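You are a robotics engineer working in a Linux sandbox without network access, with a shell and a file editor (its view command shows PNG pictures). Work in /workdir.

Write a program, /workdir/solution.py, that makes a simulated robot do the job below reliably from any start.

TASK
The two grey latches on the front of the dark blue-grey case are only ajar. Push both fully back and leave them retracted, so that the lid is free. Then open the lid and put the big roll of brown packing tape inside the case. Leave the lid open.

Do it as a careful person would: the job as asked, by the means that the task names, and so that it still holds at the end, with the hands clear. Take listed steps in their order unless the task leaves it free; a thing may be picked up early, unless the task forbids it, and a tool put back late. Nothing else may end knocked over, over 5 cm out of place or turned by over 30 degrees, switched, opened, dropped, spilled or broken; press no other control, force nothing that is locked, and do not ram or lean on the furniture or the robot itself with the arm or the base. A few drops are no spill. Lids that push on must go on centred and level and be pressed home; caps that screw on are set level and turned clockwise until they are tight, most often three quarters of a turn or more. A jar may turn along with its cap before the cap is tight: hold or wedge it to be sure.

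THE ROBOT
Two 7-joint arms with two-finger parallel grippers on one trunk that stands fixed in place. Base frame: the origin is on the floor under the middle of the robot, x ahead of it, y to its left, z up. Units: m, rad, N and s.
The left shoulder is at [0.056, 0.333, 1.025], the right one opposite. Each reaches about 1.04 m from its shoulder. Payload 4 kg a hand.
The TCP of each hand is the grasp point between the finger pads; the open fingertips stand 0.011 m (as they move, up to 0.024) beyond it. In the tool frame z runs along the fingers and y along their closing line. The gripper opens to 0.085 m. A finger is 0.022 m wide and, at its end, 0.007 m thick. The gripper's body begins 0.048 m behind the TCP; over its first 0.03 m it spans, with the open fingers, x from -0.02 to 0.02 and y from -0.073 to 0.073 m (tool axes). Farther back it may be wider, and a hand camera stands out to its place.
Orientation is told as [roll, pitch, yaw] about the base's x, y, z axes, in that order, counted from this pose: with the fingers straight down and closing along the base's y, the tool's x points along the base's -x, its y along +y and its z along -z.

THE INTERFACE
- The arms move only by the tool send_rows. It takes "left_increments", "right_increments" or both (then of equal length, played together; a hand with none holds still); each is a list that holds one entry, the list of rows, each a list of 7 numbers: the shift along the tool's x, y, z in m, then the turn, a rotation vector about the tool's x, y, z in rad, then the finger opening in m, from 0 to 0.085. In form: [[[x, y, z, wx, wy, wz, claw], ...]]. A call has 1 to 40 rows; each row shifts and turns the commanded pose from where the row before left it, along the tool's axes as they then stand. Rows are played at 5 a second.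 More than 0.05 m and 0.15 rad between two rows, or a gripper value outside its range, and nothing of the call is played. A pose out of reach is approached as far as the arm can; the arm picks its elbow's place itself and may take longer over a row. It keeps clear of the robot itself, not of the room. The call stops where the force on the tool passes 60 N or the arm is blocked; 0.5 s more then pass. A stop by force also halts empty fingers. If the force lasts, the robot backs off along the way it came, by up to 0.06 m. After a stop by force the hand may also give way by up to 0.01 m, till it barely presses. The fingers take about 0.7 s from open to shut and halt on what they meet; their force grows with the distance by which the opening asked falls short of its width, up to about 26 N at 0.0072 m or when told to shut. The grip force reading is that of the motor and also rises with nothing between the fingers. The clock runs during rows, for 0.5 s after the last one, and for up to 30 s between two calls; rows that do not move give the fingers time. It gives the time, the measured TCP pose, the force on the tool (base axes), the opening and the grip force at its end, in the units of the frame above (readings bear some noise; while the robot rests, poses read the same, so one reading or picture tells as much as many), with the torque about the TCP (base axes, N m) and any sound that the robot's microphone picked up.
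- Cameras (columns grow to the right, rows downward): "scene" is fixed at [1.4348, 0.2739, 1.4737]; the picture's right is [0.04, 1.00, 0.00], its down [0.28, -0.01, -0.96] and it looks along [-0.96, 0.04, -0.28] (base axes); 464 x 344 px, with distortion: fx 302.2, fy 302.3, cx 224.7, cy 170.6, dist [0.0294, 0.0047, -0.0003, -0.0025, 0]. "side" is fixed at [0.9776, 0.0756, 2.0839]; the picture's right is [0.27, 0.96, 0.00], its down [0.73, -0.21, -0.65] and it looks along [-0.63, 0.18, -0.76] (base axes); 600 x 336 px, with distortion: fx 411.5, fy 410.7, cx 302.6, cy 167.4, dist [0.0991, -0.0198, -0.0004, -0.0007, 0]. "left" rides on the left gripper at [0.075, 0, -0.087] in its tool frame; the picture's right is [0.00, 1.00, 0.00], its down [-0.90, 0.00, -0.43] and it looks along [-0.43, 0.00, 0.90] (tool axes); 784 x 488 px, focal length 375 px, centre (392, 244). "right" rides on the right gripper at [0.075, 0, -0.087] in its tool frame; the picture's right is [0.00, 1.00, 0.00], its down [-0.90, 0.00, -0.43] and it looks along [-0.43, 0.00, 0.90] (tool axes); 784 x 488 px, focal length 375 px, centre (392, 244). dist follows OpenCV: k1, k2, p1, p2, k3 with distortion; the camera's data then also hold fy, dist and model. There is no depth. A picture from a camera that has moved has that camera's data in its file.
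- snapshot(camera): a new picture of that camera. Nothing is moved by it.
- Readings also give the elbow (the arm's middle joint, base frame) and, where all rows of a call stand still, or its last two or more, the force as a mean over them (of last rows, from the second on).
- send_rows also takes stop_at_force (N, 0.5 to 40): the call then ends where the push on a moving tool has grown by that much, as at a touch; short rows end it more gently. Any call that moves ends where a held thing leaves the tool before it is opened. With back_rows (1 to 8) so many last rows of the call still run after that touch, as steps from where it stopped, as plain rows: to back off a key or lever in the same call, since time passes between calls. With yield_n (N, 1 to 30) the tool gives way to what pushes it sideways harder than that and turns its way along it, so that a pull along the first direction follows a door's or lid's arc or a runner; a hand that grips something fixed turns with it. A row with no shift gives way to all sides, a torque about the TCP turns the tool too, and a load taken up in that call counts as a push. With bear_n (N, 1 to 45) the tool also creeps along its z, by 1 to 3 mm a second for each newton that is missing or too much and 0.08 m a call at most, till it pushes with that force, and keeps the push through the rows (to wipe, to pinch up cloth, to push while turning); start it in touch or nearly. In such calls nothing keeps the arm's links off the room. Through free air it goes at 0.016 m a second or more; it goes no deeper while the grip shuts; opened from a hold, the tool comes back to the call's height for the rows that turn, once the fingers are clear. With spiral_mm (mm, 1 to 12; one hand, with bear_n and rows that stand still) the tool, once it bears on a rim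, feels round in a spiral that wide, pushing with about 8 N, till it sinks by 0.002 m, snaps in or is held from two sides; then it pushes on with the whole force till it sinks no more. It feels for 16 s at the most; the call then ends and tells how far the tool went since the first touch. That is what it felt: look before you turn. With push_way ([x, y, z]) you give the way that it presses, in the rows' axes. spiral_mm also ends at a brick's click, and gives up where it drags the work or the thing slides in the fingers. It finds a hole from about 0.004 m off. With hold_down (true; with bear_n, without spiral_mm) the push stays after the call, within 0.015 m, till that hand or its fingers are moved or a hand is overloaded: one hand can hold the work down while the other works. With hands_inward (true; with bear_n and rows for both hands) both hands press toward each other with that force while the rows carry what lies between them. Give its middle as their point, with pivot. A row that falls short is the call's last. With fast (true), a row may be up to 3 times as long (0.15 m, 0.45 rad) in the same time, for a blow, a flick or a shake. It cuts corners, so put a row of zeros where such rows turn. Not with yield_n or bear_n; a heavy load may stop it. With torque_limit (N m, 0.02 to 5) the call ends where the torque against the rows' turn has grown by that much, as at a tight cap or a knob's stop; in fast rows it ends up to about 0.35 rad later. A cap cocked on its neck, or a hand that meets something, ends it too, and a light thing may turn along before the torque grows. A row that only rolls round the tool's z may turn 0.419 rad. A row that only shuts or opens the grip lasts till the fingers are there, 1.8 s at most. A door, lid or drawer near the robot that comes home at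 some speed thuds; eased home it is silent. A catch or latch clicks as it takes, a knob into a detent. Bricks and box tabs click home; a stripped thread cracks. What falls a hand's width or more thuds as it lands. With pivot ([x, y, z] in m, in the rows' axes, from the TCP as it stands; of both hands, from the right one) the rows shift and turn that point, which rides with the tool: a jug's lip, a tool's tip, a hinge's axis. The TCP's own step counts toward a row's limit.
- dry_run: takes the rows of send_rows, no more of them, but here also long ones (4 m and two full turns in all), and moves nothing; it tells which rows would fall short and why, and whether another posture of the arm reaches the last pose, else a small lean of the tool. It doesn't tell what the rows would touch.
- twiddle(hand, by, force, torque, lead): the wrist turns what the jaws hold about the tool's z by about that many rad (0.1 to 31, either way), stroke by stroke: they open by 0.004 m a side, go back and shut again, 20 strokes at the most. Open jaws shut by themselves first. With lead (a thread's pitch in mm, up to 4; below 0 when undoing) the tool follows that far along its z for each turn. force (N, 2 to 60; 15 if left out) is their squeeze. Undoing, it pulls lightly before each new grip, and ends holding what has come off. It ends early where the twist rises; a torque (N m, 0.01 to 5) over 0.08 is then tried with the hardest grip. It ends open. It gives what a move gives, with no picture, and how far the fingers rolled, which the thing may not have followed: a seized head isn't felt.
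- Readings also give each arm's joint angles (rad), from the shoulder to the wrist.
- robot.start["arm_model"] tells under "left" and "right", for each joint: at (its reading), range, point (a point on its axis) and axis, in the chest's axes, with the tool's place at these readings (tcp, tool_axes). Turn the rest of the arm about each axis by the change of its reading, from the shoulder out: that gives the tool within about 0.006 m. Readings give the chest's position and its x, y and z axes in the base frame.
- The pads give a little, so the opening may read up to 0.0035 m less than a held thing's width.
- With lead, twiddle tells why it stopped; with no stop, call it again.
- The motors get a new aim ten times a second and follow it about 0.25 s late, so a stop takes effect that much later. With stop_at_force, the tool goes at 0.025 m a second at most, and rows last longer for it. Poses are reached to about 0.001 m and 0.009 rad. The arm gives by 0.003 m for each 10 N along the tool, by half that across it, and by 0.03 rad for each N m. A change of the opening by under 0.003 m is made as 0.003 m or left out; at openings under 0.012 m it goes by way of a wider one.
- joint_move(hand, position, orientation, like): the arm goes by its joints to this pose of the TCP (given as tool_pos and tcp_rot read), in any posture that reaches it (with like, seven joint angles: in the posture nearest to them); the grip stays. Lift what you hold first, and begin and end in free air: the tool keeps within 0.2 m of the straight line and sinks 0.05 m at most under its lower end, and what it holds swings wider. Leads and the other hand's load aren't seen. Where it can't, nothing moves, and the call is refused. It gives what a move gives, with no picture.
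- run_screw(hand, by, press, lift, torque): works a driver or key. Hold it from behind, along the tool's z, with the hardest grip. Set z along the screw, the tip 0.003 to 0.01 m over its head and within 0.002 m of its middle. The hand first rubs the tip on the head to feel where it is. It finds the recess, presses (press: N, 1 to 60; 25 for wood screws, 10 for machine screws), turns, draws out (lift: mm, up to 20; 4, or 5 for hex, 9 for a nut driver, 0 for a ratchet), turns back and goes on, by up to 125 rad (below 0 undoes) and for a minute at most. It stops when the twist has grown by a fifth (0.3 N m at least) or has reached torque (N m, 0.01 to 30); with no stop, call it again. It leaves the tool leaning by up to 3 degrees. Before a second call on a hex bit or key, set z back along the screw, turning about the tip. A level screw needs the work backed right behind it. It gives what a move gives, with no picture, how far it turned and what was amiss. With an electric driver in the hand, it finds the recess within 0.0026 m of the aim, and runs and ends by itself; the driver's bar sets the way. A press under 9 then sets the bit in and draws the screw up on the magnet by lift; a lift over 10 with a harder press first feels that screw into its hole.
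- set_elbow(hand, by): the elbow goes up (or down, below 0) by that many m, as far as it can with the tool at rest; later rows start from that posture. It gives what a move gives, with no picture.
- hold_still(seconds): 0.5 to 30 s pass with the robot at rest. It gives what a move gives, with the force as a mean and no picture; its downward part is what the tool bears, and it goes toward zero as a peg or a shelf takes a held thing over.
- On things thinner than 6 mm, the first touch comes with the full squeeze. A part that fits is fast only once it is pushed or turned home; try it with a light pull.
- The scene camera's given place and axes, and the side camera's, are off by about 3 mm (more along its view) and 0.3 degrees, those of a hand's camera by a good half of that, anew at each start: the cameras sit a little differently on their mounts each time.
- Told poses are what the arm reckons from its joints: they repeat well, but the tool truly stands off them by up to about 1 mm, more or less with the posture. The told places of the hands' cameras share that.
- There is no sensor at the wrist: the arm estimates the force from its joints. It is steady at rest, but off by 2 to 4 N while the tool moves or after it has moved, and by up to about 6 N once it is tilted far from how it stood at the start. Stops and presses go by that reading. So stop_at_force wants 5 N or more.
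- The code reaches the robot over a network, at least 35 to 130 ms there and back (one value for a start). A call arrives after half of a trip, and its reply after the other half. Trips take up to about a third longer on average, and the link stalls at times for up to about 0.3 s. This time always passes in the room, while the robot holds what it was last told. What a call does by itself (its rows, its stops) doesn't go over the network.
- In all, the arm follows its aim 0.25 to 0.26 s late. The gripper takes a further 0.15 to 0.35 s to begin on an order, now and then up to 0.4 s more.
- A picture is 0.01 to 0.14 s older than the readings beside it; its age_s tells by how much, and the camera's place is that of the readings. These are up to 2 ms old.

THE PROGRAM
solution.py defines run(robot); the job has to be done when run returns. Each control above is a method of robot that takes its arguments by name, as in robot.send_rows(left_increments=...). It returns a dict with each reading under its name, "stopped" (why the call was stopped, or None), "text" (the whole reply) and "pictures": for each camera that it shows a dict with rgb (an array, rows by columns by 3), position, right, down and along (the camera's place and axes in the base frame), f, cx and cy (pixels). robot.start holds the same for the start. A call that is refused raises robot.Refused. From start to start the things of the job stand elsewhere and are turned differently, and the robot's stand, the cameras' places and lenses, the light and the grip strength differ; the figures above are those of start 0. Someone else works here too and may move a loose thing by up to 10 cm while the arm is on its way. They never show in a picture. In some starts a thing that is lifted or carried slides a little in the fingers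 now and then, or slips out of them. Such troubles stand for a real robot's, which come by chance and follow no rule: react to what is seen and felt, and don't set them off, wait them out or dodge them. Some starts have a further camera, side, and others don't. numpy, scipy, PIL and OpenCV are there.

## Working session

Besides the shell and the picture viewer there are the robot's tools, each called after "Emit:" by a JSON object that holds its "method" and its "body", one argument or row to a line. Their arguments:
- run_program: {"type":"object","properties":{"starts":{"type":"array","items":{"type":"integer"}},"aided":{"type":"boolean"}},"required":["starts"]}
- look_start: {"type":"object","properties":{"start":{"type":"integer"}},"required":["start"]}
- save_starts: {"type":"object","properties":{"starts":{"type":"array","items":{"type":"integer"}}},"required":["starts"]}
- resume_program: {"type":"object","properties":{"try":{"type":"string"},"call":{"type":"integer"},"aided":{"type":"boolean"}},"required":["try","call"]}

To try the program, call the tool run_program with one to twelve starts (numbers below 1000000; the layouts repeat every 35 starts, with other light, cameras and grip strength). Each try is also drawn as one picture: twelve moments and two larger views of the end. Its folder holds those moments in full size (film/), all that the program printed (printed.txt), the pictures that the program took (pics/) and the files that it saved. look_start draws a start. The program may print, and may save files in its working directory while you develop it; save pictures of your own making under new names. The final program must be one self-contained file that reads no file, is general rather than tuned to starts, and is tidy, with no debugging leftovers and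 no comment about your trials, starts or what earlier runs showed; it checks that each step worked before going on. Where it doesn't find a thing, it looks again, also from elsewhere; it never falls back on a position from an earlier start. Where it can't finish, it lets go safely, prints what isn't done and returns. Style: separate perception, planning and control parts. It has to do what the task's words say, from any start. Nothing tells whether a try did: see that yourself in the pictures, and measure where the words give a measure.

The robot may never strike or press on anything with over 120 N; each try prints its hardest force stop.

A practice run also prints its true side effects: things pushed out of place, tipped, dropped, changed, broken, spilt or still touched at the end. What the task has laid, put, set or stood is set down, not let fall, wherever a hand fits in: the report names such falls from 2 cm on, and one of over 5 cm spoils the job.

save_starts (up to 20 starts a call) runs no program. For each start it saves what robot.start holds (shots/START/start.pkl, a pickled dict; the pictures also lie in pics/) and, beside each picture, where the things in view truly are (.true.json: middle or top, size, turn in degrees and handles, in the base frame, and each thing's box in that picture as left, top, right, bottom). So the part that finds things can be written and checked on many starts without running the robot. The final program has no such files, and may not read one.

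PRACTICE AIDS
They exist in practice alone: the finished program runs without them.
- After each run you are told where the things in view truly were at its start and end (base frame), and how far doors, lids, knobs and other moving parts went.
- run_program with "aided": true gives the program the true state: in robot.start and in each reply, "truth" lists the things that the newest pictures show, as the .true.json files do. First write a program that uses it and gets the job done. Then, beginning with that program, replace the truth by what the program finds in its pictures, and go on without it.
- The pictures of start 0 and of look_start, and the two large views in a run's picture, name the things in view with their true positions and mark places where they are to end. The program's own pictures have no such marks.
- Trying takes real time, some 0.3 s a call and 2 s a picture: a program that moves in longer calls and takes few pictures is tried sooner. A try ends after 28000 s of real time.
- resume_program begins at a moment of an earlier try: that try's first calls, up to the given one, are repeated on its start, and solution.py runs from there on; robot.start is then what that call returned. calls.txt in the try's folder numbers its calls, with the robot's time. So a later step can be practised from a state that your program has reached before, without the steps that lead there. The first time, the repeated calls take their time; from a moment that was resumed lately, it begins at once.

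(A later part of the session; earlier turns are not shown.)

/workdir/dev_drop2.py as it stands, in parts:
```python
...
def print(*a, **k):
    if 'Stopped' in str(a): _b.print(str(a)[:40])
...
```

Emit:
{"method": "run_program", "body": {
  "starts": [2102,2105,2108,2111,2114,2117,2120,2123,2126,2129,2132,2141]
}}

```text
start 2102: the program ran to its end; ended at 250 s after 119 calls; force stops 0; side effects: none; picture: runs/040_start2102/film.png
truly, at the start (base frame, m): left transit case latch middle [0.578, 0.137, 1.035], turned to 25.0 degrees (shut 0.0, open 80.0); right transit case latch middle [0.838, 0.152, 1.035], turned to 25.0 degrees (shut 0.0, open 80.0); transit case lid middle [0.699, 0.296, 1.102], turned to -0.0 degrees (shut 0.0, open 105.0); packing tape roll middle [0.74, -0.327, 0.824], turned 153.0 degrees; transit case middle [0.699, 0.29, 0.925], turned 3.0 degrees
truly, at the end (base frame, m): left transit case latch middle [0.578, 0.133, 1.016], turned to 80.0 degrees (shut 0.0, open 80.0); right transit case latch middle [0.838, 0.149, 1.016], turned to 80.0 degrees (shut 0.0, open 80.0); transit case lid middle [0.686, 0.517, 1.168], turned to 105.0 degrees (shut 0.0, open 105.0); packing tape roll middle [0.726, 0.322, 0.832], turned 153.0 degrees; transit case middle [0.699, 0.29, 0.925], turned 3.0 degrees
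truly, parts that move: left transit case latch turns from 0 (shut) to 80 (open) degrees: 25 at the start, 25 to 80 on the way, 80 at the end; right transit case latch turns from 0 (shut) to 80 (open) degrees: 25 at the start, 25 to 80 on the way, 80 at the end; transit case lid turns from 0 (shut) to 105 (open) degrees: -0 at the start, -0 to 105 on the way, 105 at the end
Done: both latches are retracted, the lid is open and the roll is in the case.

start 2105: the program ran to its end; ended at 152 s after 73 calls; force stops 0; side effects: none; picture: runs/040_start2105/film.png
truly, at the start (base frame, m): left transit case latch middle [0.546, -0.147, 1.035], turned to 25.0 degrees (shut 0.0, open 80.0); right transit case latch middle [0.73, -0.331, 1.035], turned to 25.0 degrees (shut 0.0, open 80.0); transit case lid middle [0.745, -0.132, 1.102], turned to -0.0 degrees (shut 0.0, open 105.0); packing tape roll middle [0.668, -0.408, 0.824], turned 94.0 degrees; transit case middle [0.741, -0.136, 0.925], turned -45.0 degrees; insulating tape middle [0.527, -0.527, 0.809], turned -45.0 degrees
truly, at the end (base frame, m): left transit case latch middle [0.543, -0.15, 1.016], turned to 80.0 degrees (shut 0.0, open 80.0); right transit case latch middle [0.727, -0.333, 1.016], turned to 80.0 degrees (shut 0.0, open 80.0); transit case lid middle [0.902, 0.025, 1.168], turned to 105.0 degrees (shut 0.0, open 105.0); packing tape roll middle [0.76, -0.079, 0.832], turned 121.0 degrees; transit case middle [0.741, -0.136, 0.925], turned -45.0 degrees
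truly, parts that move: left transit case latch turns from 0 (shut) to 80 (open) degrees: 25 at the start, 25 to 80 on the way, 80 at the end; right transit case latch turns from 0 (shut) to 80 (open) degrees: 25 at the start, 25 to 80 on the way, 80 at the end; transit case lid turns from 0 (shut) to 105 (open) degrees: -0 at the start, -0 to 105 on the way, 105 at the end
Done: both latches are retracted, the lid is open and the roll is in the case.

start 2108: the program ran to its end; ended at 230 s after 111 calls; force stops 0; side effects: none; picture: runs/040_start2108/film.png
truly, at the start (base frame, m): left transit case latch middle [0.655, 0.198, 1.035], turned to 25.0 degrees (shut 0.0, open 80.0); right transit case latch middle [0.915, 0.204, 1.035], turned to 25.0 degrees (shut 0.0, open 80.0); transit case lid middle [0.781, 0.353, 1.102], turned to -0.0 degrees (shut 0.0, open 105.0); packing tape roll middle [0.732, -0.2, 0.824], turned 26.0 degrees; transit case middle [0.781, 0.347, 0.925], turned 1.0 degrees
truly, at the end (base frame, m): left transit case latch middle [0.655, 0.194, 1.016], turned to 80.0 degrees (shut 0.0, open 80.0); right transit case latch middle [0.915, 0.201, 1.016], turned to 80.0 degrees (shut 0.0, open 80.0); transit case lid middle [0.775, 0.575, 1.168], turned to 105.0 degrees (shut 0.0, open 105.0); packing tape roll middle [0.84, 0.352, 0.832], turned 37.0 degrees; transit case middle [0.781, 0.347, 0.925], turned 1.0 degrees
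truly, parts that move: left transit case latch turns from 0 (shut) to 80 (open) degrees: 25 at the start, 25 to 80 on the way, 80 at the end; right transit case latch turns from 0 (shut) to 80 (open) degrees: 25 at the start, 25 to 80 on the way, 80 at the end; transit case lid turns from 0 (shut) to 105 (open) degrees: -0 at the start, -0 to 105 on the way, 105 at the end
Done: both latches are retracted, the lid is open and the roll is in the case.

start 2111: the program ran to its end; ended at 261 s after 140 calls; force stops 0; side effects: none; picture: runs/040_start2111/film.png
truly, at the start (base frame, m): left transit case latch middle [0.595, -0.105, 1.035], turned to 25.0 degrees (shut 0.0, open 80.0); right transit case latch middle [0.855, -0.105, 1.035], turned to 25.0 degrees (shut 0.0, open 80.0); transit case lid middle [0.725, 0.047, 1.102], turned to -0.0 degrees (shut 0.0, open 105.0); packing tape roll middle [0.695, -0.374, 0.824], turned 96.0 degrees; transit case middle [0.725, 0.04, 0.925], turned 0.0 degrees
truly, at the end (base frame, m): left transit case latch middle [0.595, -0.108, 1.016], turned to 80.0 degrees (shut 0.0, open 80.0); right transit case latch middle [0.855, -0.108, 1.016], turned to 80.0 degrees (shut 0.0, open 80.0); transit case lid middle [0.724, 0.269, 1.168], turned to 105.0 degrees (shut 0.0, open 105.0); packing tape roll middle [0.754, 0.088, 0.832], turned 120.0 degrees; transit case middle [0.725, 0.041, 0.925], turned 0.0 degrees
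truly, parts that move: left transit case latch turns from 0 (shut) to 80 (open) degrees: 25 at the start, 25 to 80 on the way, 80 at the end; right transit case latch turns from 0 (shut) to 80 (open) degrees: 25 at the start, 25 to 80 on the way, 80 at the end; transit case lid turns from 0 (shut) to 105 (open) degrees: -0 at the start, -0 to 105 on the way, 105 at the end
Done: both latches are retracted, the lid is open and the roll is in the case.

start 2114: the program ran to its end; ended at 177 s after 86 calls; force stops 0; side effects: none; picture: runs/040_start2114/film.png
truly, at the start (base frame, m): left transit case latch middle [0.259, -0.647, 1.035], turned to 25.0 degrees (shut 0.0, open 80.0); right transit case latch middle [0.227, -0.905, 1.035], turned to 25.0 degrees (shut 0.0, open 80.0); transit case lid middle [0.394, -0.795, 1.102], turned to -0.0 degrees (shut 0.0, open 105.0); packing tape roll middle [0.068, -0.708, 0.824], turned 135.0 degrees; transit case middle [0.388, -0.794, 0.925], turned -97.0 degrees
truly, at the end (base frame, m): left transit case latch middle [0.256, -0.646, 1.016], turned to 80.0 degrees (shut 0.0, open 80.0); right transit case latch middle [0.223, -0.904, 1.016], turned to 80.0 degrees (shut 0.0, open 80.0); transit case lid middle [0.614, -0.821, 1.168], turned to 105.0 degrees (shut 0.0, open 105.0); packing tape roll middle [0.444, -0.773, 0.832], turned 147.0 degrees; transit case middle [0.387, -0.793, 0.925], turned -97.0 degrees
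truly, parts that move: left transit case latch turns from 0 (shut) to 80 (open) degrees: 25 at the start, 25 to 80 on the way, 80 at the end; right transit case latch turns from 0 (shut) to 80 (open) degrees: 25 at the start, 25 to 80 on the way, 80 at the end; transit case lid turns from 0 (shut) to 105 (open) degrees: -0 at the start, -0 to 105 on the way, 105 at the end
Done: both latches are retracted, the lid is open and the roll is in the case.

start 2117: the program ran to its end; ended at 145 s after 72 calls; force stops 0; side effects: none; picture: runs/040_start2117/film.png
truly, at the start (base frame, m): left transit case latch middle [0.561, -0.28, 1.035], turned to 25.0 degrees (shut 0.0, open 80.0); right transit case latch middle [0.745, -0.464, 1.035], turned to 25.0 degrees (shut 0.0, open 80.0); transit case lid middle [0.761, -0.264, 1.102], turned to -0.0 degrees (shut 0.0, open 105.0); packing tape roll middle [0.592, -0.455, 0.824], turned -145.0 degrees; transit case middle [0.756, -0.269, 0.925], turned -45.0 degrees
truly, at the end (base frame, m): left transit case latch middle [0.559, -0.283, 1.016], turned to 80.0 degrees (shut 0.0, open 80.0); right transit case latch middle [0.743, -0.466, 1.016], turned to 80.0 degrees (shut 0.0, open 80.0); transit case lid middle [0.917, -0.108, 1.168], turned to 105.0 degrees (shut 0.0, open 105.0); packing tape roll middle [0.734, -0.225, 0.832], turned -107.0 degrees; transit case middle [0.756, -0.269, 0.925], turned -45.0 degrees
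truly, parts that move: left transit case latch turns from 0 (shut) to 80 (open) degrees: 25 at the start, 25 to 80 on the way, 80 at the end; right transit case latch turns from 0 (shut) to 80 (open) degrees: 25 at the start, 25 to 80 on the way, 80 at the end; transit case lid turns from 0 (shut) to 105 (open) degrees: -0 at the start, -0 to 105 on the way, 105 at the end
Done: both latches are retracted, the lid is open and the roll is in the case.

start 2120: the program ran to its end; ended at 138 s after 72 calls; force stops 0; side effects: none; picture: runs/040_start2120/film.png
truly, at the start (base frame, m): left transit case latch middle [0.52, -0.321, 1.035], turned to 25.0 degrees (shut 0.0, open 80.0); right transit case latch middle [0.704, -0.505, 1.035], turned to 25.0 degrees (shut 0.0, open 80.0); transit case lid middle [0.72, -0.305, 1.102], turned to -0.0 degrees (shut 0.0, open 105.0); packing tape roll middle [0.481, -0.502, 0.824], turned -54.0 degrees; transit case middle [0.715, -0.31, 0.925], turned -45.0 degrees
truly, at the end (base frame, m): left transit case latch middle [0.518, -0.324, 1.016], turned to 80.0 degrees (shut 0.0, open 80.0); right transit case latch middle [0.702, -0.507, 1.016], turned to 80.0 degrees (shut 0.0, open 80.0); transit case lid middle [0.876, -0.149, 1.168], turned to 105.0 degrees (shut 0.0, open 105.0); packing tape roll middle [0.75, -0.319, 0.832], turned -93.0 degrees; transit case middle [0.715, -0.31, 0.925], turned -45.0 degrees
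truly, parts that move: left transit case latch turns from 0 (shut) to 80 (open) degrees: 25 at the start, 25 to 80 on the way, 80 at the end; right transit case latch turns from 0 (shut) to 80 (open) degrees: 25 at the start, 25 to 80 on the way, 80 at the end; transit case lid turns from 0 (shut) to 105 (open) degrees: -0 at the start, -0 to 105 on the way, 105 at the end
Done: both latches are retracted, the lid is open and the roll is in the case.

start 2123: the program ran to its end; ended at 177 s after 92 calls; force stops 0; side effects: none; picture: runs/040_start2123/film.png
truly, at the start (base frame, m): left transit case latch middle [0.468, 0.492, 1.035], turned to 25.0 degrees (shut 0.0, open 80.0); right transit case latch middle [0.647, 0.68, 1.035], turned to 25.0 degrees (shut 0.0, open 80.0); transit case lid middle [0.448, 0.691, 1.102], turned to -0.0 degrees (shut 0.0, open 105.0); packing tape roll middle [0.684, 0.095, 0.824], turned -174.0 degrees; transit case middle [0.452, 0.686, 0.925], turned 46.0 degrees; parts carton middle [0.147, 0.885, 0.862], turned 135.0 degrees; parts bin middle [0.071, 0.919, 0.9], turned 135.0 degrees; parts carton middle [0.092, 0.94, 0.874], turned 136.0 degrees; parts carton middle [0.037, 0.996, 0.88], turned 136.0 degrees
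truly, at the end (base frame, m): left transit case latch middle [0.471, 0.49, 1.016], turned to 80.0 degrees (shut 0.0, open 80.0); right transit case latch middle [0.65, 0.678, 1.016], turned to 80.0 degrees (shut 0.0, open 80.0); transit case lid middle [0.287, 0.843, 1.168], turned to 105.0 degrees (shut 0.0, open 105.0); packing tape roll middle [0.471, 0.746, 0.832], turned -136.0 degrees; transit case middle [0.452, 0.686, 0.925], turned 46.0 degrees
truly, parts that move: left transit case latch turns from 0 (shut) to 80 (open) degrees: 25 at the start, 25 to 80 on the way, 80 at the end; right transit case latch turns from 0 (shut) to 80 (open) degrees: 25 at the start, 25 to 80 on the way, 80 at the end; transit case lid turns from 0 (shut) to 105 (open) degrees: -0 at the start, -0 to 105 on the way, 105 at the end
Done: both latches are retracted, the lid is open and the roll is in the case.

start 2126: the program ran to its end; ended at 212 s after 103 calls; force stops 0; side effects: none; picture: runs/040_start2126/film.png
truly, at the start (base frame, m): left transit case latch middle [0.647, 0.182, 1.035], turned to 25.0 degrees (shut 0.0, open 80.0); right transit case latch middle [0.907, 0.182, 1.035], turned to 25.0 degrees (shut 0.0, open 80.0); transit case lid middle [0.777, 0.334, 1.102], turned to -0.0 degrees (shut 0.0, open 105.0); packing tape roll middle [0.908, 0.079, 0.824], turned -163.0 degrees; transit case middle [0.777, 0.327, 0.925], turned 0.0 degrees
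truly, at the end (base frame, m): left transit case latch middle [0.647, 0.179, 1.016], turned to 80.0 degrees (shut 0.0, open 80.0); right transit case latch middle [0.907, 0.179, 1.016], turned to 80.0 degrees (shut 0.0, open 80.0); transit case lid middle [0.776, 0.556, 1.168], turned to 105.0 degrees (shut 0.0, open 105.0); packing tape roll middle [0.834, 0.331, 0.832], turned -161.0 degrees; transit case middle [0.777, 0.328, 0.925], turned 0.0 degrees
truly, parts that move: left transit case latch turns from 0 (shut) to 80 (open) degrees: 25 at the start, 25 to 80 on the way, 80 at the end; right transit case latch turns from 0 (shut) to 80 (open) degrees: 25 at the start, 25 to 80 on the way, 80 at the end; transit case lid turns from 0 (shut) to 105 (open) degrees: -0 at the start, -0 to 105 on the way, 105 at the end
Done: both latches are retracted, the lid is open and the roll is in the case.

start 2129: the program ran to its end; ended at 169 s after 77 calls; force stops 0; side effects: none; picture: runs/040_start2129/film.png
truly, at the start (base frame, m): left transit case latch middle [0.495, 0.232, 1.035], turned to 25.0 degrees (shut 0.0, open 80.0); right transit case latch middle [0.755, 0.232, 1.035], turned to 25.0 degrees (shut 0.0, open 80.0); transit case lid middle [0.625, 0.384, 1.102], turned to -0.0 degrees (shut 0.0, open 105.0); packing tape roll middle [0.573, -0.159, 0.824], turned 151.0 degrees; transit case middle [0.625, 0.377, 0.925], turned 0.0 degrees
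truly, at the end (base frame, m): left transit case latch middle [0.495, 0.228, 1.016], turned to 80.0 degrees (shut 0.0, open 80.0); right transit case latch middle [0.755, 0.229, 1.016], turned to 80.0 degrees (shut 0.0, open 80.0); transit case lid middle [0.624, 0.606, 1.168], turned to 105.0 degrees (shut 0.0, open 105.0); packing tape roll middle [0.627, 0.428, 0.832], turned -173.0 degrees; transit case middle [0.625, 0.378, 0.925], turned 0.0 degrees
truly, parts that move: left transit case latch turns from 0 (shut) to 80 (open) degrees: 25 at the start, 25 to 80 on the way, 80 at the end; right transit case latch turns from 0 (shut) to 80 (open) degrees: 25 at the start, 25 to 80 on the way, 80 at the end; transit case lid turns from 0 (shut) to 105 (open) degrees: -0 at the start, -0 to 105 on the way, 105 at the end
Done: both latches are retracted, the lid is open and the roll is in the case.

start 2132: the program ran to its end; ended at 175 s after 79 calls; force stops 0; side effects: none; picture: runs/040_start2132/film.png
truly, at the start (base frame, m): left transit case latch middle [0.595, -0.058, 1.035], turned to 25.0 degrees (shut 0.0, open 80.0); right transit case latch middle [0.855, -0.058, 1.035], turned to 25.0 degrees (shut 0.0, open 80.0); transit case lid middle [0.725, 0.094, 1.102], turned to -0.0 degrees (shut 0.0, open 105.0); packing tape roll middle [0.613, -0.147, 0.824], turned 15.0 degrees; transit case middle [0.725, 0.087, 0.925], turned 0.0 degrees; parts bin middle [0.7, 0.4, 0.9], turned 90.0 degrees; parts carton middle [0.73, 0.4, 0.874], turned 91.0 degrees; parts carton middle [0.73, 0.322, 0.862], turned 90.0 degrees
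truly, at the end (base frame, m): left transit case latch middle [0.595, -0.061, 1.016], turned to 80.0 degrees (shut 0.0, open 80.0); right transit case latch middle [0.855, -0.061, 1.016], turned to 80.0 degrees (shut 0.0, open 80.0); transit case lid middle [0.725, 0.316, 1.168], turned to 105.0 degrees (shut 0.0, open 105.0); packing tape roll middle [0.721, 0.125, 0.832], turned 49.0 degrees; transit case middle [0.725, 0.088, 0.925], turned 0.0 degrees
truly, parts that move: left transit case latch turns from 0 (shut) to 80 (open) degrees: 25 at the start, 25 to 80 on the way, 80 at the end; right transit case latch turns from 0 (shut) to 80 (open) degrees: 25 at the start, 25 to 80 on the way, 80 at the end; transit case lid turns from 0 (shut) to 105 (open) degrees: -0 at the start, -0 to 105 on the way, 105 at the end
Done: both latches are retracted, the lid is open and the roll is in the case.

start 2141: the program ran to its end; ended at 165 s after 83 calls; force stops 0; side effects: none; picture: runs/040_start2141/film.png
truly, at the start (base frame, m): left transit case latch middle [0.644, 0.242, 1.035], turned to 25.0 degrees (shut 0.0, open 80.0); right transit case latch middle [0.903, 0.234, 1.035], turned to 25.0 degrees (shut 0.0, open 80.0); transit case lid middle [0.778, 0.39, 1.102], turned to -0.0 degrees (shut 0.0, open 105.0); packing tape roll middle [0.651, -0.14, 0.824], turned -50.0 degrees; transit case middle [0.778, 0.384, 0.925], turned -2.0 degrees
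truly, at the end (base frame, m): left transit case latch middle [0.643, 0.238, 1.016], turned to 80.0 degrees (shut 0.0, open 80.0); right transit case latch middle [0.903, 0.231, 1.016], turned to 80.0 degrees (shut 0.0, open 80.0); transit case lid middle [0.784, 0.612, 1.168], turned to 105.0 degrees (shut 0.0, open 105.0); packing tape roll middle [0.81, 0.409, 0.832], turned -24.0 degrees; transit case middle [0.778, 0.384, 0.925], turned -2.0 degrees
truly, parts that move: left transit case latch turns from 0 (shut) to 80 (open) degrees: 25 at the start, 25 to 80 on the way, 80 at the end; right transit case latch turns from 0 (shut) to 80 (open) degrees: 25 at the start, 25 to 80 on the way, 80 at the end; transit case lid turns from 0 (shut) to 105 (open) degrees: -0 at the start, -0 to 105 on the way, 105 at the end
Done: both latches are retracted, the lid is open and the roll is in the case.
```

```bash
cd /workdir; python3 - <<'E'
import glob,os,re
for d in sorted(glob.glob('runs/03[89]_*')+glob.glob('runs/040_*')):
    calls=[l.split() for l in open(d+'/calls.txt') if l[0].isdigit()]
    pics=[p for p in sorted(os.listdir(d+'/pics')) if p.endswith('.png') and not p.startswith('000')]
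    cams=iter(pics); s=''
    for c in calls:
        n=c[3]
        if n=='snapshot':
            p=next(cams); k=p[4:-4]
            s+={'scene':'c','side':'','left':'L','right':'R'}[k]
        elif n=='send_rows': s+='.'
        elif n=='joint_move': s+='j'
        else: s+='?'
    print(d[5:], s)
E
```

```text
038_start2100 jjj.Rjjjj.jj.Lc...Lj.Lc...L.jj.Lc.....Lcc.jjj.L.L.....c....L.c.j.Lcj
038_start2103 jj.R.j.Rc...Rj.Rc...Rjjjjjj.Lc.....Lccjj.j.R.R.......Rcjj.R.R.....c....R.c.jj.Rcjjjjj
038_start2106 jj.Ljj.jj.Rc...Rjj.jjjj.Lc...L.jj.Lc.....Lcc.jj.L.L.......Lcjj.L.L.....c....L.c.jj.L.L.....c....L.cjj.jj.Rcjj
038_start2109 jj.R.j.Rc...Rj.Rc...Rjjjjj.Lc.....Lccjj.j.R.R.....c....R.c.jj.Rcj
038_start2112 jj.R.j.Rc...Rj.Rc...Rjjjjjj.Lc.....Lccjjj.j.R.R.R.cjj.R.R.....c...Rc.j.Rcj
038_start2115 jjj.R.j.Rc...Rjj.jjj.Lc...L.jj.Lc.....Lccj.jjjj.R.R.....c....R.cjjjj.jjj.L.L.....c....L.cjj.jj.Rcjj
038_start2118 jj.R.j.Rc...Rj.Rc...Rjjjjj.Lc.....Lccj.jj.R.R.....c....R.c.jj.R.R.....c....R.c.jj.Rcjj
038_start2121 jj.R.j.Rc...Rj.Rc...Rjjjjjj.Lc.....Lccjjj.j.R.R.....c....R.c.jj.Rcjj
038_start2124 jj.R.j.Rc...Rj.Rc...Rjjjjjjj.Lc.....Lccjj.j.R.R.R.cjj.R.R.......Rcjj.R.R.....c....R.c.jj.Rcj
038_start2127 jj.R.j.Rc...Rj.Rc...Rjjjjjj.Lc.....Lccj.jj.R.R.....c....R.c.jj.R.R.....c....R.c.jj.Rcjj
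038_start2130 jj.R.jj.Rc...Rjj.Rc...Rjjjjj.Lc.....Lcc.jj.L.L.L.cjj.L.L.....c....L.cjj.jj.Rcjj
038_start2133 jj.R.j.Rc...Rjj.Rc...Rjjjjj.Lc.....Lccj.jj.R.R.....c....R.cjj.jjj.L.L.....c....L.cjj.jj.Rcjj
039_start2101 jj.R.j.Rc...Rj.Rc...Rjjjjjj.Lc.....Lccjj.j.R.R.R.cjj.R.R.....c....R.c.j.Rcjj
039_start2104 jjj.Rjjj.jj.Lc...Ljjjj.Lc...L.jj.Lc.....Lcc.jj.L.L.......Lcjj.L.L.......Lcjj.L.L.....c....L.cjjjjj.Rcjjjj
039_start2107 jjj.Rjjjj.jj.Lc...Lj.Lc...L.jj.Lc.....Lcc.jjj.L.L.....c....L.cjjjjj.Rcjjjj
039_start2110 jj.Rjjj.j.Lc...Ljjjj.Lc...L.jj.Lc.....Lcc.jj.L.L.....c....L.cjjjj.Rcjjj
039_start2113 jj.R.j.Rc...Rjj.Rc...Rjjjjj.Lc.....Lcc.jj.L.L.....c....L.cjj.jj.Rcjj
039_start2116 jj.R.j.Rc...Rj.Rc...Rjjjjjjj.Lc.....Lccjj.j.R.R.....c....R.c.j.Rcj
039_start2119 jj.R.j.Rc...Rj.Rc...Rjjjjjj.Lc.....Lccjj.j.R.R.....c....R.c.jj.Rcj
039_start2122 jj.R.j.Rc...Rj.Rc...Rjjjjjj.Lc.....Lccjjjj.j.R.R.....c....R.c.jj.R.R.....c....R.c.j.Rcj
039_start2125 jj.R.j.Rc...Rj.Rc...Rjjjjjjj.Lc.....Lccjj.j.R.R.....c....R.c.jj.Rcj
039_start2128 jj.R.j.Rc...Rj.Rc...Rjjjjj.Lc.....Lccjj.j.R.R.R.cjj.R.R.....c....R.c.jj.Rcj
039_start2131 jjj.Rjj.jj.Lc...Lj.Lc...L.jj.Lc.....Lcc.jjj.L.L.....c....L.cjjjj.Rcjjj
039_start2134 jj.R.j.Rc...Rj.Rc...Rjjjjjj.Lc.....Lccjjj.j.R.R.R.cjj.R.R.....c....R.c.j.Rcj
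040_start2102 jj.Rjjj.Ljjcjj.R.j.Rc...Rjj.Rc...Rjjjjj.Lc.....Lccj.jjjj.R.R.....c....R.cjjjj.jjj.L.L.....c....L.cjj.jj.Rcjj
040_start2105 jj.R.j.Rc...Rj.Rc...Rjjjjjj.Lc.....Lccjj.j.R.R.....c....R.c.j.Rcj
040_start2108 jjj.R.j.Rc...Rjjjj.jjjj.Lc...L.jj.Lc.....Lccj.jj.R.R.....c....R.cjjjj.jjj.L.L.....c....L.cjjj.jj.Rcjj
040_start2111 jj.R.j.Rc...Rj.Rc...Rjjjjj.Lc.....Lccjj.jj.R.R.....c....R.c.jj.R.R.......Rcjj.R.R.R.cjj.R.R.......Rcjj.R.R.....c....R.c.jj.Rcjj
040_start2114 jjj.R.j.Rc...Rj.Rc...R.jj.Rc.....Rcc.jj.R.R.......Rcjj.R.R.....c....R.c.j.Rcj
040_start2117 jj.R.j.Rc...Rj.Rc...Rjjjjjj.Lc.....Lccjj.j.R.R.......Rc.jj.Rcj
040_start2120 jj.R.j.Rc...Rj.Rc...Rjjjjjjj.Lc.....Lccjj.j.R.R.....c...Rc.j.Rcj
040_start2123 jjj.Rjj.jj.Lc...Lj.Lc...L.jjjj.Lc.....Lcc.jjjj.L.L.L.cjj.L.L......c....L.cjjjj.Rcjj
040_start2126 jj.R.jjj.Rc...Rjj.Rc...Rjjjjj.Lc.....Lcc.jjjj.L.L.....c....L.c.jj.L.L.....c....L.cjj.jj.Rcjj
040_start2129 jj.R.jj.Rc...Rj.Rc...Rjjjjj.Lc.....Lcc.jj.L.L.....c....L.cjjj.jj.Rcjj
040_start2132 jj.R.j.Rc...Rj.Rc...Rjjjjjj.Lc.....Lccj.jjjj.R.R.....c....R.c.jj.Rcjjjj
040_start2141 jj.Ljj.jj.Rc...Rjj.jjjj.Lc...L.jj.Lc.....Lcc.jjj.L.L.....c....L.cjj.jj.Rcjj
```

```bash
cd /workdir; python3 - <<'E'
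import glob,os,re,cv2,numpy as np
tiles=[]
for d in sorted(glob.glob('runs/03[89]_*')+glob.glob('runs/040_*')):
    calls=[l.split() for l in open(d+'/calls.txt') if l[0].isdigit()]
    pics=[p for p in sorted(os.listdir(d+'/pics')) if p.endswith('.png') and not p.startswith('000')]
    cams=iter(pics); s=''; names=[]
    for c in calls:
        n=c[3]; p=None
        if n=='snapshot':
            p=next(cams); k=p[4:-4]
            ch={'scene':'c','side':'','left':'H','right':'H'}[k]
        else: ch='.' if n=='send_rows' else 'j'
        if ch: s+=ch; names.append(p)
    for m in re.finditer(r'H\.H\.{7,8}H|H\.H\.{5,6}c\.{3}H',s):
        im=cv2.resize(cv2.imread(d+'/pics/'+names[m.end()-1]),(392,244),interpolation=cv2.INTER_AREA)
        cv2.putText(im,d[-4:]+' '+names[m.end()-1][:3]+(' descent' if 'c' in m.group() else ' carry'),(5,20),0,0.6,(0,255,255),2)
        tiles.append(im); print(d,names[m.end()-1],m.group())
while len(tiles)%4: tiles.append(np.zeros_like(tiles[0]))
cv2.imwrite('slips_sheet.png',np.vstack([np.hstack(tiles[i:i+4]) for i in range(0,len(tiles),4)]))
E
```

```text
runs/038_start2103 076_right.png H.H.......H
runs/038_start2106 080_left.png H.H.......H
runs/038_start2112 091_right.png H.H.....c...H
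runs/038_start2124 087_right.png H.H.......H
runs/039_start2104 079_left.png H.H.......H
runs/039_start2104 098_left.png H.H.......H
runs/040_start2111 100_right.png H.H.......H
runs/040_start2111 130_right.png H.H.......H
runs/040_start2114 070_right.png H.H.......H
runs/040_start2117 077_right.png H.H.......H
runs/040_start2120 080_right.png H.H.....c...H
```

View /workdir/slips_sheet.png

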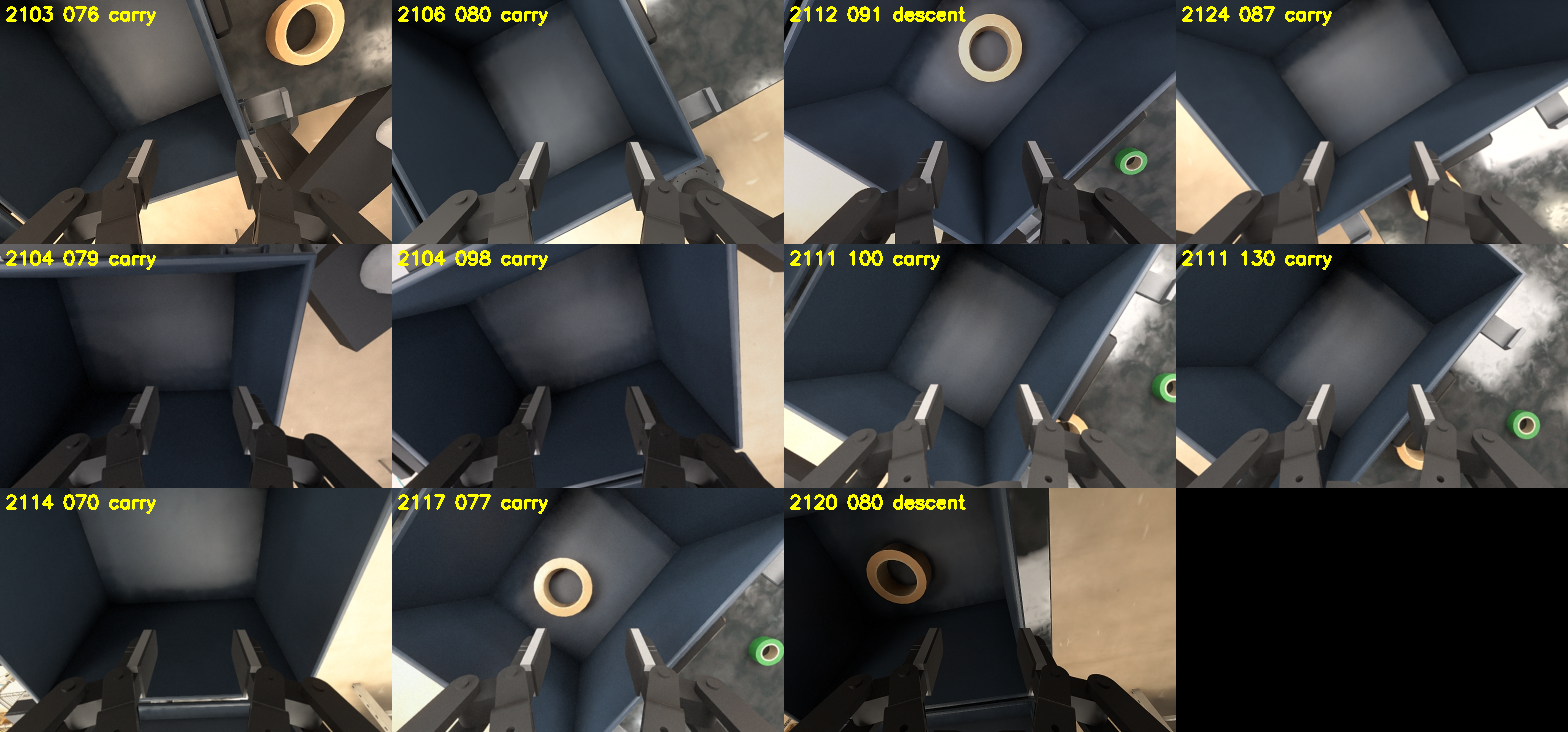

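Emit:
{"method": "run_program", "body": {
  "starts": [50011,73452,118903,204777,311238,427519,538246,649083,751364,862905,913471,987650]
}}

```text
start 50011: the program ran to its end; ended at 171 s after 78 calls; force stops 0; side effects: none; picture: runs/041_start50011/film.png
truly, at the start (base frame, m): left transit case latch middle [0.386, 0.532, 1.035], turned to 25.0 degrees (shut 0.0, open 80.0); right transit case latch middle [0.549, 0.734, 1.035], turned to 25.0 degrees (shut 0.0, open 80.0); transit case lid middle [0.349, 0.728, 1.102], turned to -0.0 degrees (shut 0.0, open 105.0); packing tape roll middle [0.771, 0.32, 0.824], turned -47.0 degrees; transit case middle [0.354, 0.724, 0.925], turned 51.0 degrees
truly, at the end (base frame, m): left transit case latch middle [0.389, 0.53, 1.016], turned to 80.0 degrees (shut 0.0, open 80.0); right transit case latch middle [0.548, 0.736, 1.016], turned to 80.0 degrees (shut 0.0, open 80.0); transit case lid middle [0.169, 0.863, 1.168], turned to 105.0 degrees (shut 0.0, open 105.0); packing tape roll middle [0.355, 0.766, 0.832], turned -12.0 degrees; transit case middle [0.35, 0.724, 0.925], turned 52.0 degrees
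truly, parts that move: left transit case latch turns from 0 (shut) to 80 (open) degrees: 25 at the start, 25 to 80 on the way, 80 at the end; right transit case latch turns from 0 (shut) to 80 (open) degrees: 25 at the start, 25 to 80 on the way, 80 at the end; transit case lid turns from 0 (shut) to 105 (open) degrees: -0 at the start, -0 to 105 on the way, 105 at the end
Done: both latches are retracted, the lid is open and the roll is in the case.

start 73452: the program ran to its end; ended at 199 s after 98 calls; force stops 0; side effects: none; picture: runs/041_start73452/film.png
truly, at the start (base frame, m): left transit case latch middle [0.555, -0.221, 1.035], turned to 25.0 degrees (shut 0.0, open 80.0); right transit case latch middle [0.729, -0.414, 1.035], turned to 25.0 degrees (shut 0.0, open 80.0); transit case lid middle [0.754, -0.216, 1.102], turned to -0.0 degrees (shut 0.0, open 105.0); packing tape roll middle [0.31, -0.507, 0.824], turned 101.0 degrees; transit case middle [0.75, -0.22, 0.925], turned -48.0 degrees
truly, at the end (base frame, m): left transit case latch middle [0.552, -0.224, 1.016], turned to 80.0 degrees (shut 0.0, open 80.0); right transit case latch middle [0.727, -0.416, 1.016], turned to 80.0 degrees (shut 0.0, open 80.0); transit case lid middle [0.918, -0.067, 1.168], turned to 105.0 degrees (shut 0.0, open 105.0); packing tape roll middle [0.773, -0.168, 0.832], turned 128.0 degrees; transit case middle [0.75, -0.22, 0.925], turned -48.0 degrees
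truly, parts that move: left transit case latch turns from 0 (shut) to 80 (open) degrees: 25 at the start, 25 to 80 on the way, 80 at the end; right transit case latch turns from 0 (shut) to 80 (open) degrees: 25 at the start, 25 to 80 on the way, 80 at the end; transit case lid turns from 0 (shut) to 105 (open) degrees: -0 at the start, -0 to 105 on the way, 105 at the end
Done: both latches are retracted, the lid is open and the roll is in the case.

start 118903: the program ran to its end; ended at 222 s after 109 calls; force stops 0; side effects: none; picture: runs/041_start118903/film.png
truly, at the start (base frame, m): left transit case latch middle [0.655, 0.198, 1.035], turned to 25.0 degrees (shut 0.0, open 80.0); right transit case latch middle [0.915, 0.204, 1.035], turned to 25.0 degrees (shut 0.0, open 80.0); transit case lid middle [0.781, 0.353, 1.102], turned to -0.0 degrees (shut 0.0, open 105.0); packing tape roll middle [0.732, -0.2, 0.824], turned 26.0 degrees; transit case middle [0.781, 0.347, 0.925], turned 1.0 degrees
truly, at the end (base frame, m): left transit case latch middle [0.655, 0.194, 1.016], turned to 80.0 degrees (shut 0.0, open 80.0); right transit case latch middle [0.915, 0.201, 1.016], turned to 80.0 degrees (shut 0.0, open 80.0); transit case lid middle [0.775, 0.575, 1.168], turned to 105.0 degrees (shut 0.0, open 105.0); packing tape roll middle [0.838, 0.353, 0.832], turned 31.0 degrees; transit case middle [0.781, 0.347, 0.925], turned 1.0 degrees
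truly, parts that move: left transit case latch turns from 0 (shut) to 80 (open) degrees: 25 at the start, 25 to 80 on the way, 80 at the end; right transit case latch turns from 0 (shut) to 80 (open) degrees: 25 at the start, 25 to 80 on the way, 80 at the end; transit case lid turns from 0 (shut) to 105 (open) degrees: -0 at the start, -0 to 105 on the way, 105 at the end
Done: both latches are retracted, the lid is open and the roll is in the case.

start 204777: the program ran to its end; ended at 311 s after 132 calls; force stops 0; side effects: packing tape on the floor; picture: runs/041_start204777/film.png
truly, at the start (base frame, m): left transit case latch middle [0.595, -0.04, 1.035], turned to 25.0 degrees (shut 0.0, open 80.0); right transit case latch middle [0.855, -0.04, 1.035], turned to 25.0 degrees (shut 0.0, open 80.0); transit case lid middle [0.725, 0.112, 1.102], turned to -0.0 degrees (shut 0.0, open 105.0); packing tape roll middle [0.729, -0.396, 0.824], turned 178.0 degrees; transit case middle [0.725, 0.105, 0.925], turned 0.0 degrees
truly, at the end (base frame, m): left transit case latch middle [0.595, -0.043, 1.016], turned to 80.0 degrees (shut 0.0, open 80.0); right transit case latch middle [0.855, -0.043, 1.016], turned to 80.0 degrees (shut 0.0, open 80.0); transit case lid middle [0.725, 0.334, 1.168], turned to 105.0 degrees (shut 0.0, open 105.0); transit case middle [0.725, 0.106, 0.925], turned 0.0 degrees
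truly, parts that move: left transit case latch turns from 0 (shut) to 80 (open) degrees: 25 at the start, 25 to 80 on the way, 80 at the end; right transit case latch turns from 0 (shut) to 80 (open) degrees: 25 at the start, 25 to 80 on the way, 80 at the end; transit case lid turns from 0 (shut) to 105 (open) degrees: -0 at the start, -0 to 105 on the way, 105 at the end
Stopped: the roll was not found. Not done: put the roll inside; leave the latches retracted and the lid open.

start 311238: the program ran to its end; ended at 195 s after 96 calls; force stops 0; side effects: none; picture: runs/041_start311238/film.png
truly, at the start (base frame, m): left transit case latch middle [0.57, -0.059, 1.035], turned to 25.0 degrees (shut 0.0, open 80.0); right transit case latch middle [0.83, -0.066, 1.035], turned to 25.0 degrees (shut 0.0, open 80.0); transit case lid middle [0.704, 0.089, 1.102], turned to -0.0 degrees (shut 0.0, open 105.0); packing tape roll middle [0.904, -0.244, 0.824], turned -74.0 degrees; transit case middle [0.704, 0.083, 0.925], turned -2.0 degrees; parts bin middle [0.7, 0.4, 0.9], turned 90.0 degrees; parts carton middle [0.73, 0.4, 0.874], turned 91.0 degrees; parts carton middle [0.73, 0.322, 0.862], turned 90.0 degrees
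truly, at the end (base frame, m): left transit case latch middle [0.57, -0.063, 1.016], turned to 80.0 degrees (shut 0.0, open 80.0); right transit case latch middle [0.83, -0.07, 1.016], turned to 80.0 degrees (shut 0.0, open 80.0); transit case lid middle [0.71, 0.311, 1.168], turned to 105.0 degrees (shut 0.0, open 105.0); packing tape roll middle [0.733, 0.11, 0.832], turned -21.0 degrees; transit case middle [0.704, 0.083, 0.925], turned -2.0 degrees
truly, parts that move: left transit case latch turns from 0 (shut) to 80 (open) degrees: 25 at the start, 25 to 80 on the way, 80 at the end; right transit case latch turns from 0 (shut) to 80 (open) degrees: 25 at the start, 25 to 80 on the way, 80 at the end; transit case lid turns from 0 (shut) to 105 (open) degrees: -0 at the start, -0 to 105 on the way, 105 at the end
Done: both latches are retracted, the lid is open and the roll is in the case.

start 427519: the program ran to its end; ended at 163 s after 77 calls; force stops 0; side effects: none; picture: runs/041_start427519/film.png
truly, at the start (base frame, m): left transit case latch middle [0.495, 0.232, 1.035], turned to 25.0 degrees (shut 0.0, open 80.0); right transit case latch middle [0.755, 0.232, 1.035], turned to 25.0 degrees (shut 0.0, open 80.0); transit case lid middle [0.625, 0.384, 1.102], turned to -0.0 degrees (shut 0.0, open 105.0); packing tape roll middle [0.573, -0.159, 0.824], turned 151.0 degrees; transit case middle [0.625, 0.377, 0.925], turned 0.0 degrees
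truly, at the end (base frame, m): left transit case latch middle [0.495, 0.229, 1.016], turned to 80.0 degrees (shut 0.0, open 80.0); right transit case latch middle [0.755, 0.229, 1.016], turned to 80.0 degrees (shut 0.0, open 80.0); transit case lid middle [0.624, 0.606, 1.168], turned to 105.0 degrees (shut 0.0, open 105.0); packing tape roll middle [0.628, 0.431, 0.832], turned -171.0 degrees; transit case middle [0.625, 0.378, 0.925], turned 0.0 degrees
truly, parts that move: left transit case latch turns from 0 (shut) to 80 (open) degrees: 25 at the start, 25 to 80 on the way, 80 at the end; right transit case latch turns from 0 (shut) to 80 (open) degrees: 25 at the start, 25 to 80 on the way, 80 at the end; transit case lid turns from 0 (shut) to 105 (open) degrees: -0 at the start, -0 to 105 on the way, 105 at the end
Done: both latches are retracted, the lid is open and the roll is in the case.

start 538246: the program ran to its end; ended at 162 s after 74 calls; force stops 0; side effects: none; picture: runs/041_start538246/film.png
truly, at the start (base frame, m): left transit case latch middle [0.525, -0.268, 1.035], turned to 25.0 degrees (shut 0.0, open 80.0); right transit case latch middle [0.709, -0.452, 1.035], turned to 25.0 degrees (shut 0.0, open 80.0); transit case lid middle [0.725, -0.252, 1.102], turned to -0.0 degrees (shut 0.0, open 105.0); packing tape roll middle [0.594, -0.543, 0.824], turned 33.0 degrees; transit case middle [0.72, -0.257, 0.925], turned -45.0 degrees
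truly, at the end (base frame, m): left transit case latch middle [0.523, -0.27, 1.016], turned to 80.0 degrees (shut 0.0, open 80.0); right transit case latch middle [0.707, -0.454, 1.016], turned to 80.0 degrees (shut 0.0, open 80.0); transit case lid middle [0.881, -0.095, 1.168], turned to 105.0 degrees (shut 0.0, open 105.0); packing tape roll middle [0.739, -0.202, 0.832], turned 27.0 degrees; transit case middle [0.72, -0.257, 0.925], turned -45.0 degrees
truly, parts that move: left transit case latch turns from 0 (shut) to 80 (open) degrees: 25 at the start, 25 to 80 on the way, 80 at the end; right transit case latch turns from 0 (shut) to 80 (open) degrees: 25 at the start, 25 to 80 on the way, 80 at the end; transit case lid turns from 0 (shut) to 105 (open) degrees: -0 at the start, -0 to 105 on the way, 105 at the end
Done: both latches are retracted, the lid is open and the roll is in the case.

start 649083: the program ran to its end; ended at 252 s after 122 calls; force stops 0; side effects: none; picture: runs/041_start649083/film.png
truly, at the start (base frame, m): left transit case latch middle [0.655, 0.198, 1.035], turned to 25.0 degrees (shut 0.0, open 80.0); right transit case latch middle [0.915, 0.204, 1.035], turned to 25.0 degrees (shut 0.0, open 80.0); transit case lid middle [0.781, 0.353, 1.102], turned to -0.0 degrees (shut 0.0, open 105.0); packing tape roll middle [0.732, -0.2, 0.824], turned 26.0 degrees; transit case middle [0.781, 0.347, 0.925], turned 1.0 degrees
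truly, at the end (base frame, m): left transit case latch middle [0.655, 0.194, 1.016], turned to 80.0 degrees (shut 0.0, open 80.0); right transit case latch middle [0.915, 0.201, 1.016], turned to 80.0 degrees (shut 0.0, open 80.0); transit case lid middle [0.775, 0.575, 1.168], turned to 105.0 degrees (shut 0.0, open 105.0); packing tape roll middle [0.836, 0.4, 0.832], turned 10.0 degrees; transit case middle [0.781, 0.347, 0.925], turned 1.0 degrees
truly, parts that move: left transit case latch turns from 0 (shut) to 80 (open) degrees: 25 at the start, 25 to 80 on the way, 80 at the end; right transit case latch turns from 0 (shut) to 80 (open) degrees: 25 at the start, 25 to 80 on the way, 80 at the end; transit case lid turns from 0 (shut) to 105 (open) degrees: -0 at the start, -0 to 105 on the way, 105 at the end
Done: both latches are retracted, the lid is open and the roll is in the case.

start 751364: the program ran to its end; ended at 155 s after 75 calls; force stops 0; side effects: none; picture: runs/041_start751364/film.png
truly, at the start (base frame, m): left transit case latch middle [0.531, -0.203, 1.035], turned to 25.0 degrees (shut 0.0, open 80.0); right transit case latch middle [0.715, -0.387, 1.035], turned to 25.0 degrees (shut 0.0, open 80.0); transit case lid middle [0.73, -0.187, 1.102], turned to -0.0 degrees (shut 0.0, open 105.0); packing tape roll middle [0.651, -0.424, 0.824], turned 42.0 degrees; transit case middle [0.726, -0.192, 0.925], turned -45.0 degrees; insulating tape middle [0.512, -0.583, 0.809], turned -45.0 degrees
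truly, at the end (base frame, m): left transit case latch middle [0.529, -0.205, 1.016], turned to 80.0 degrees (shut 0.0, open 80.0); right transit case latch middle [0.713, -0.389, 1.016], turned to 80.0 degrees (shut 0.0, open 80.0); transit case lid middle [0.887, -0.03, 1.168], turned to 105.0 degrees (shut 0.0, open 105.0); packing tape roll middle [0.706, -0.097, 0.832], turned 71.0 degrees; transit case middle [0.726, -0.192, 0.925], turned -45.0 degrees
truly, parts that move: left transit case latch turns from 0 (shut) to 80 (open) degrees: 25 at the start, 25 to 80 on the way, 80 at the end; right transit case latch turns from 0 (shut) to 80 (open) degrees: 25 at the start, 25 to 80 on the way, 80 at the end; transit case lid turns from 0 (shut) to 105 (open) degrees: -0 at the start, -0 to 105 on the way, 105 at the end
Done: both latches are retracted, the lid is open and the roll is in the case.

start 862905: the program ran to its end; ended at 219 s after 109 calls; force stops 0; side effects: none; picture: runs/041_start862905/film.png
truly, at the start (base frame, m): left transit case latch middle [0.631, 0.243, 1.035], turned to 25.0 degrees (shut 0.0, open 80.0); right transit case latch middle [0.89, 0.217, 1.035], turned to 25.0 degrees (shut 0.0, open 80.0); transit case lid middle [0.776, 0.381, 1.102], turned to -0.0 degrees (shut 0.0, open 105.0); packing tape roll middle [0.841, -0.023, 0.824], turned -20.0 degrees; transit case middle [0.775, 0.375, 0.925], turned -6.0 degrees
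truly, at the end (base frame, m): left transit case latch middle [0.631, 0.239, 1.016], turned to 80.0 degrees (shut 0.0, open 80.0); right transit case latch middle [0.89, 0.214, 1.016], turned to 80.0 degrees (shut 0.0, open 80.0); transit case lid middle [0.798, 0.602, 1.168], turned to 105.0 degrees (shut 0.0, open 105.0); packing tape roll middle [0.78, 0.426, 0.832], turned -12.0 degrees; transit case middle [0.775, 0.375, 0.925], turned -6.0 degrees
truly, parts that move: left transit case latch turns from 0 (shut) to 80 (open) degrees: 25 at the start, 25 to 80 on the way, 80 at the end; right transit case latch turns from 0 (shut) to 80 (open) degrees: 25 at the start, 25 to 80 on the way, 80 at the end; transit case lid turns from 0 (shut) to 105 (open) degrees: -0 at the start, -0 to 105 on the way, 105 at the end
Done: both latches are retracted, the lid is open and the roll is in the case.

start 913471: the program ran to its end; ended at 169 s after 82 calls; force stops 0; side effects: none; picture: runs/041_start913471/film.png
truly, at the start (base frame, m): left transit case latch middle [0.644, 0.242, 1.035], turned to 25.0 degrees (shut 0.0, open 80.0); right transit case latch middle [0.903, 0.234, 1.035], turned to 25.0 degrees (shut 0.0, open 80.0); transit case lid middle [0.778, 0.39, 1.102], turned to -0.0 degrees (shut 0.0, open 105.0); packing tape roll middle [0.651, -0.14, 0.824], turned -50.0 degrees; transit case middle [0.778, 0.384, 0.925], turned -2.0 degrees
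truly, at the end (base frame, m): left transit case latch middle [0.643, 0.238, 1.016], turned to 80.0 degrees (shut 0.0, open 80.0); right transit case latch middle [0.903, 0.231, 1.016], turned to 80.0 degrees (shut 0.0, open 80.0); transit case lid middle [0.784, 0.612, 1.168], turned to 105.0 degrees (shut 0.0, open 105.0); packing tape roll middle [0.808, 0.412, 0.832], turned -23.0 degrees; transit case middle [0.778, 0.384, 0.925], turned -2.0 degrees
truly, parts that move: left transit case latch turns from 0 (shut) to 80 (open) degrees: 25 at the start, 25 to 80 on the way, 80 at the end; right transit case latch turns from 0 (shut) to 80 (open) degrees: 25 at the start, 25 to 80 on the way, 80 at the end; transit case lid turns from 0 (shut) to 105 (open) degrees: -0 at the start, -0 to 105 on the way, 105 at the end
Done: both latches are retracted, the lid is open and the roll is in the case.

start 987650: the program ran to its end; ended at 169 s after 75 calls; force stops 0; side effects: none; picture: runs/041_start987650/film.png
truly, at the start (base frame, m): left transit case latch middle [0.52, -0.321, 1.035], turned to 25.0 degrees (shut 0.0, open 80.0); right transit case latch middle [0.704, -0.505, 1.035], turned to 25.0 degrees (shut 0.0, open 80.0); transit case lid middle [0.72, -0.305, 1.102], turned to -0.0 degrees (shut 0.0, open 105.0); packing tape roll middle [0.481, -0.502, 0.824], turned -54.0 degrees; transit case middle [0.715, -0.31, 0.925], turned -45.0 degrees
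truly, at the end (base frame, m): left transit case latch middle [0.518, -0.324, 1.016], turned to 80.0 degrees (shut 0.0, open 80.0); right transit case latch middle [0.702, -0.507, 1.016], turned to 80.0 degrees (shut 0.0, open 80.0); transit case lid middle [0.876, -0.148, 1.168], turned to 105.0 degrees (shut 0.0, open 105.0); packing tape roll middle [0.776, -0.296, 0.832], turned -33.0 degrees; transit case middle [0.715, -0.31, 0.925], turned -45.0 degrees
truly, parts that move: left transit case latch turns from 0 (shut) to 80 (open) degrees: 25 at the start, 25 to 80 on the way, 80 at the end; right transit case latch turns from 0 (shut) to 80 (open) degrees: 25 at the start, 25 to 80 on the way, 80 at the end; transit case lid turns from 0 (shut) to 105 (open) degrees: -0 at the start, -0 to 105 on the way, 105 at the end
Done: both latches are retracted, the lid is open and the roll is in the case.
```

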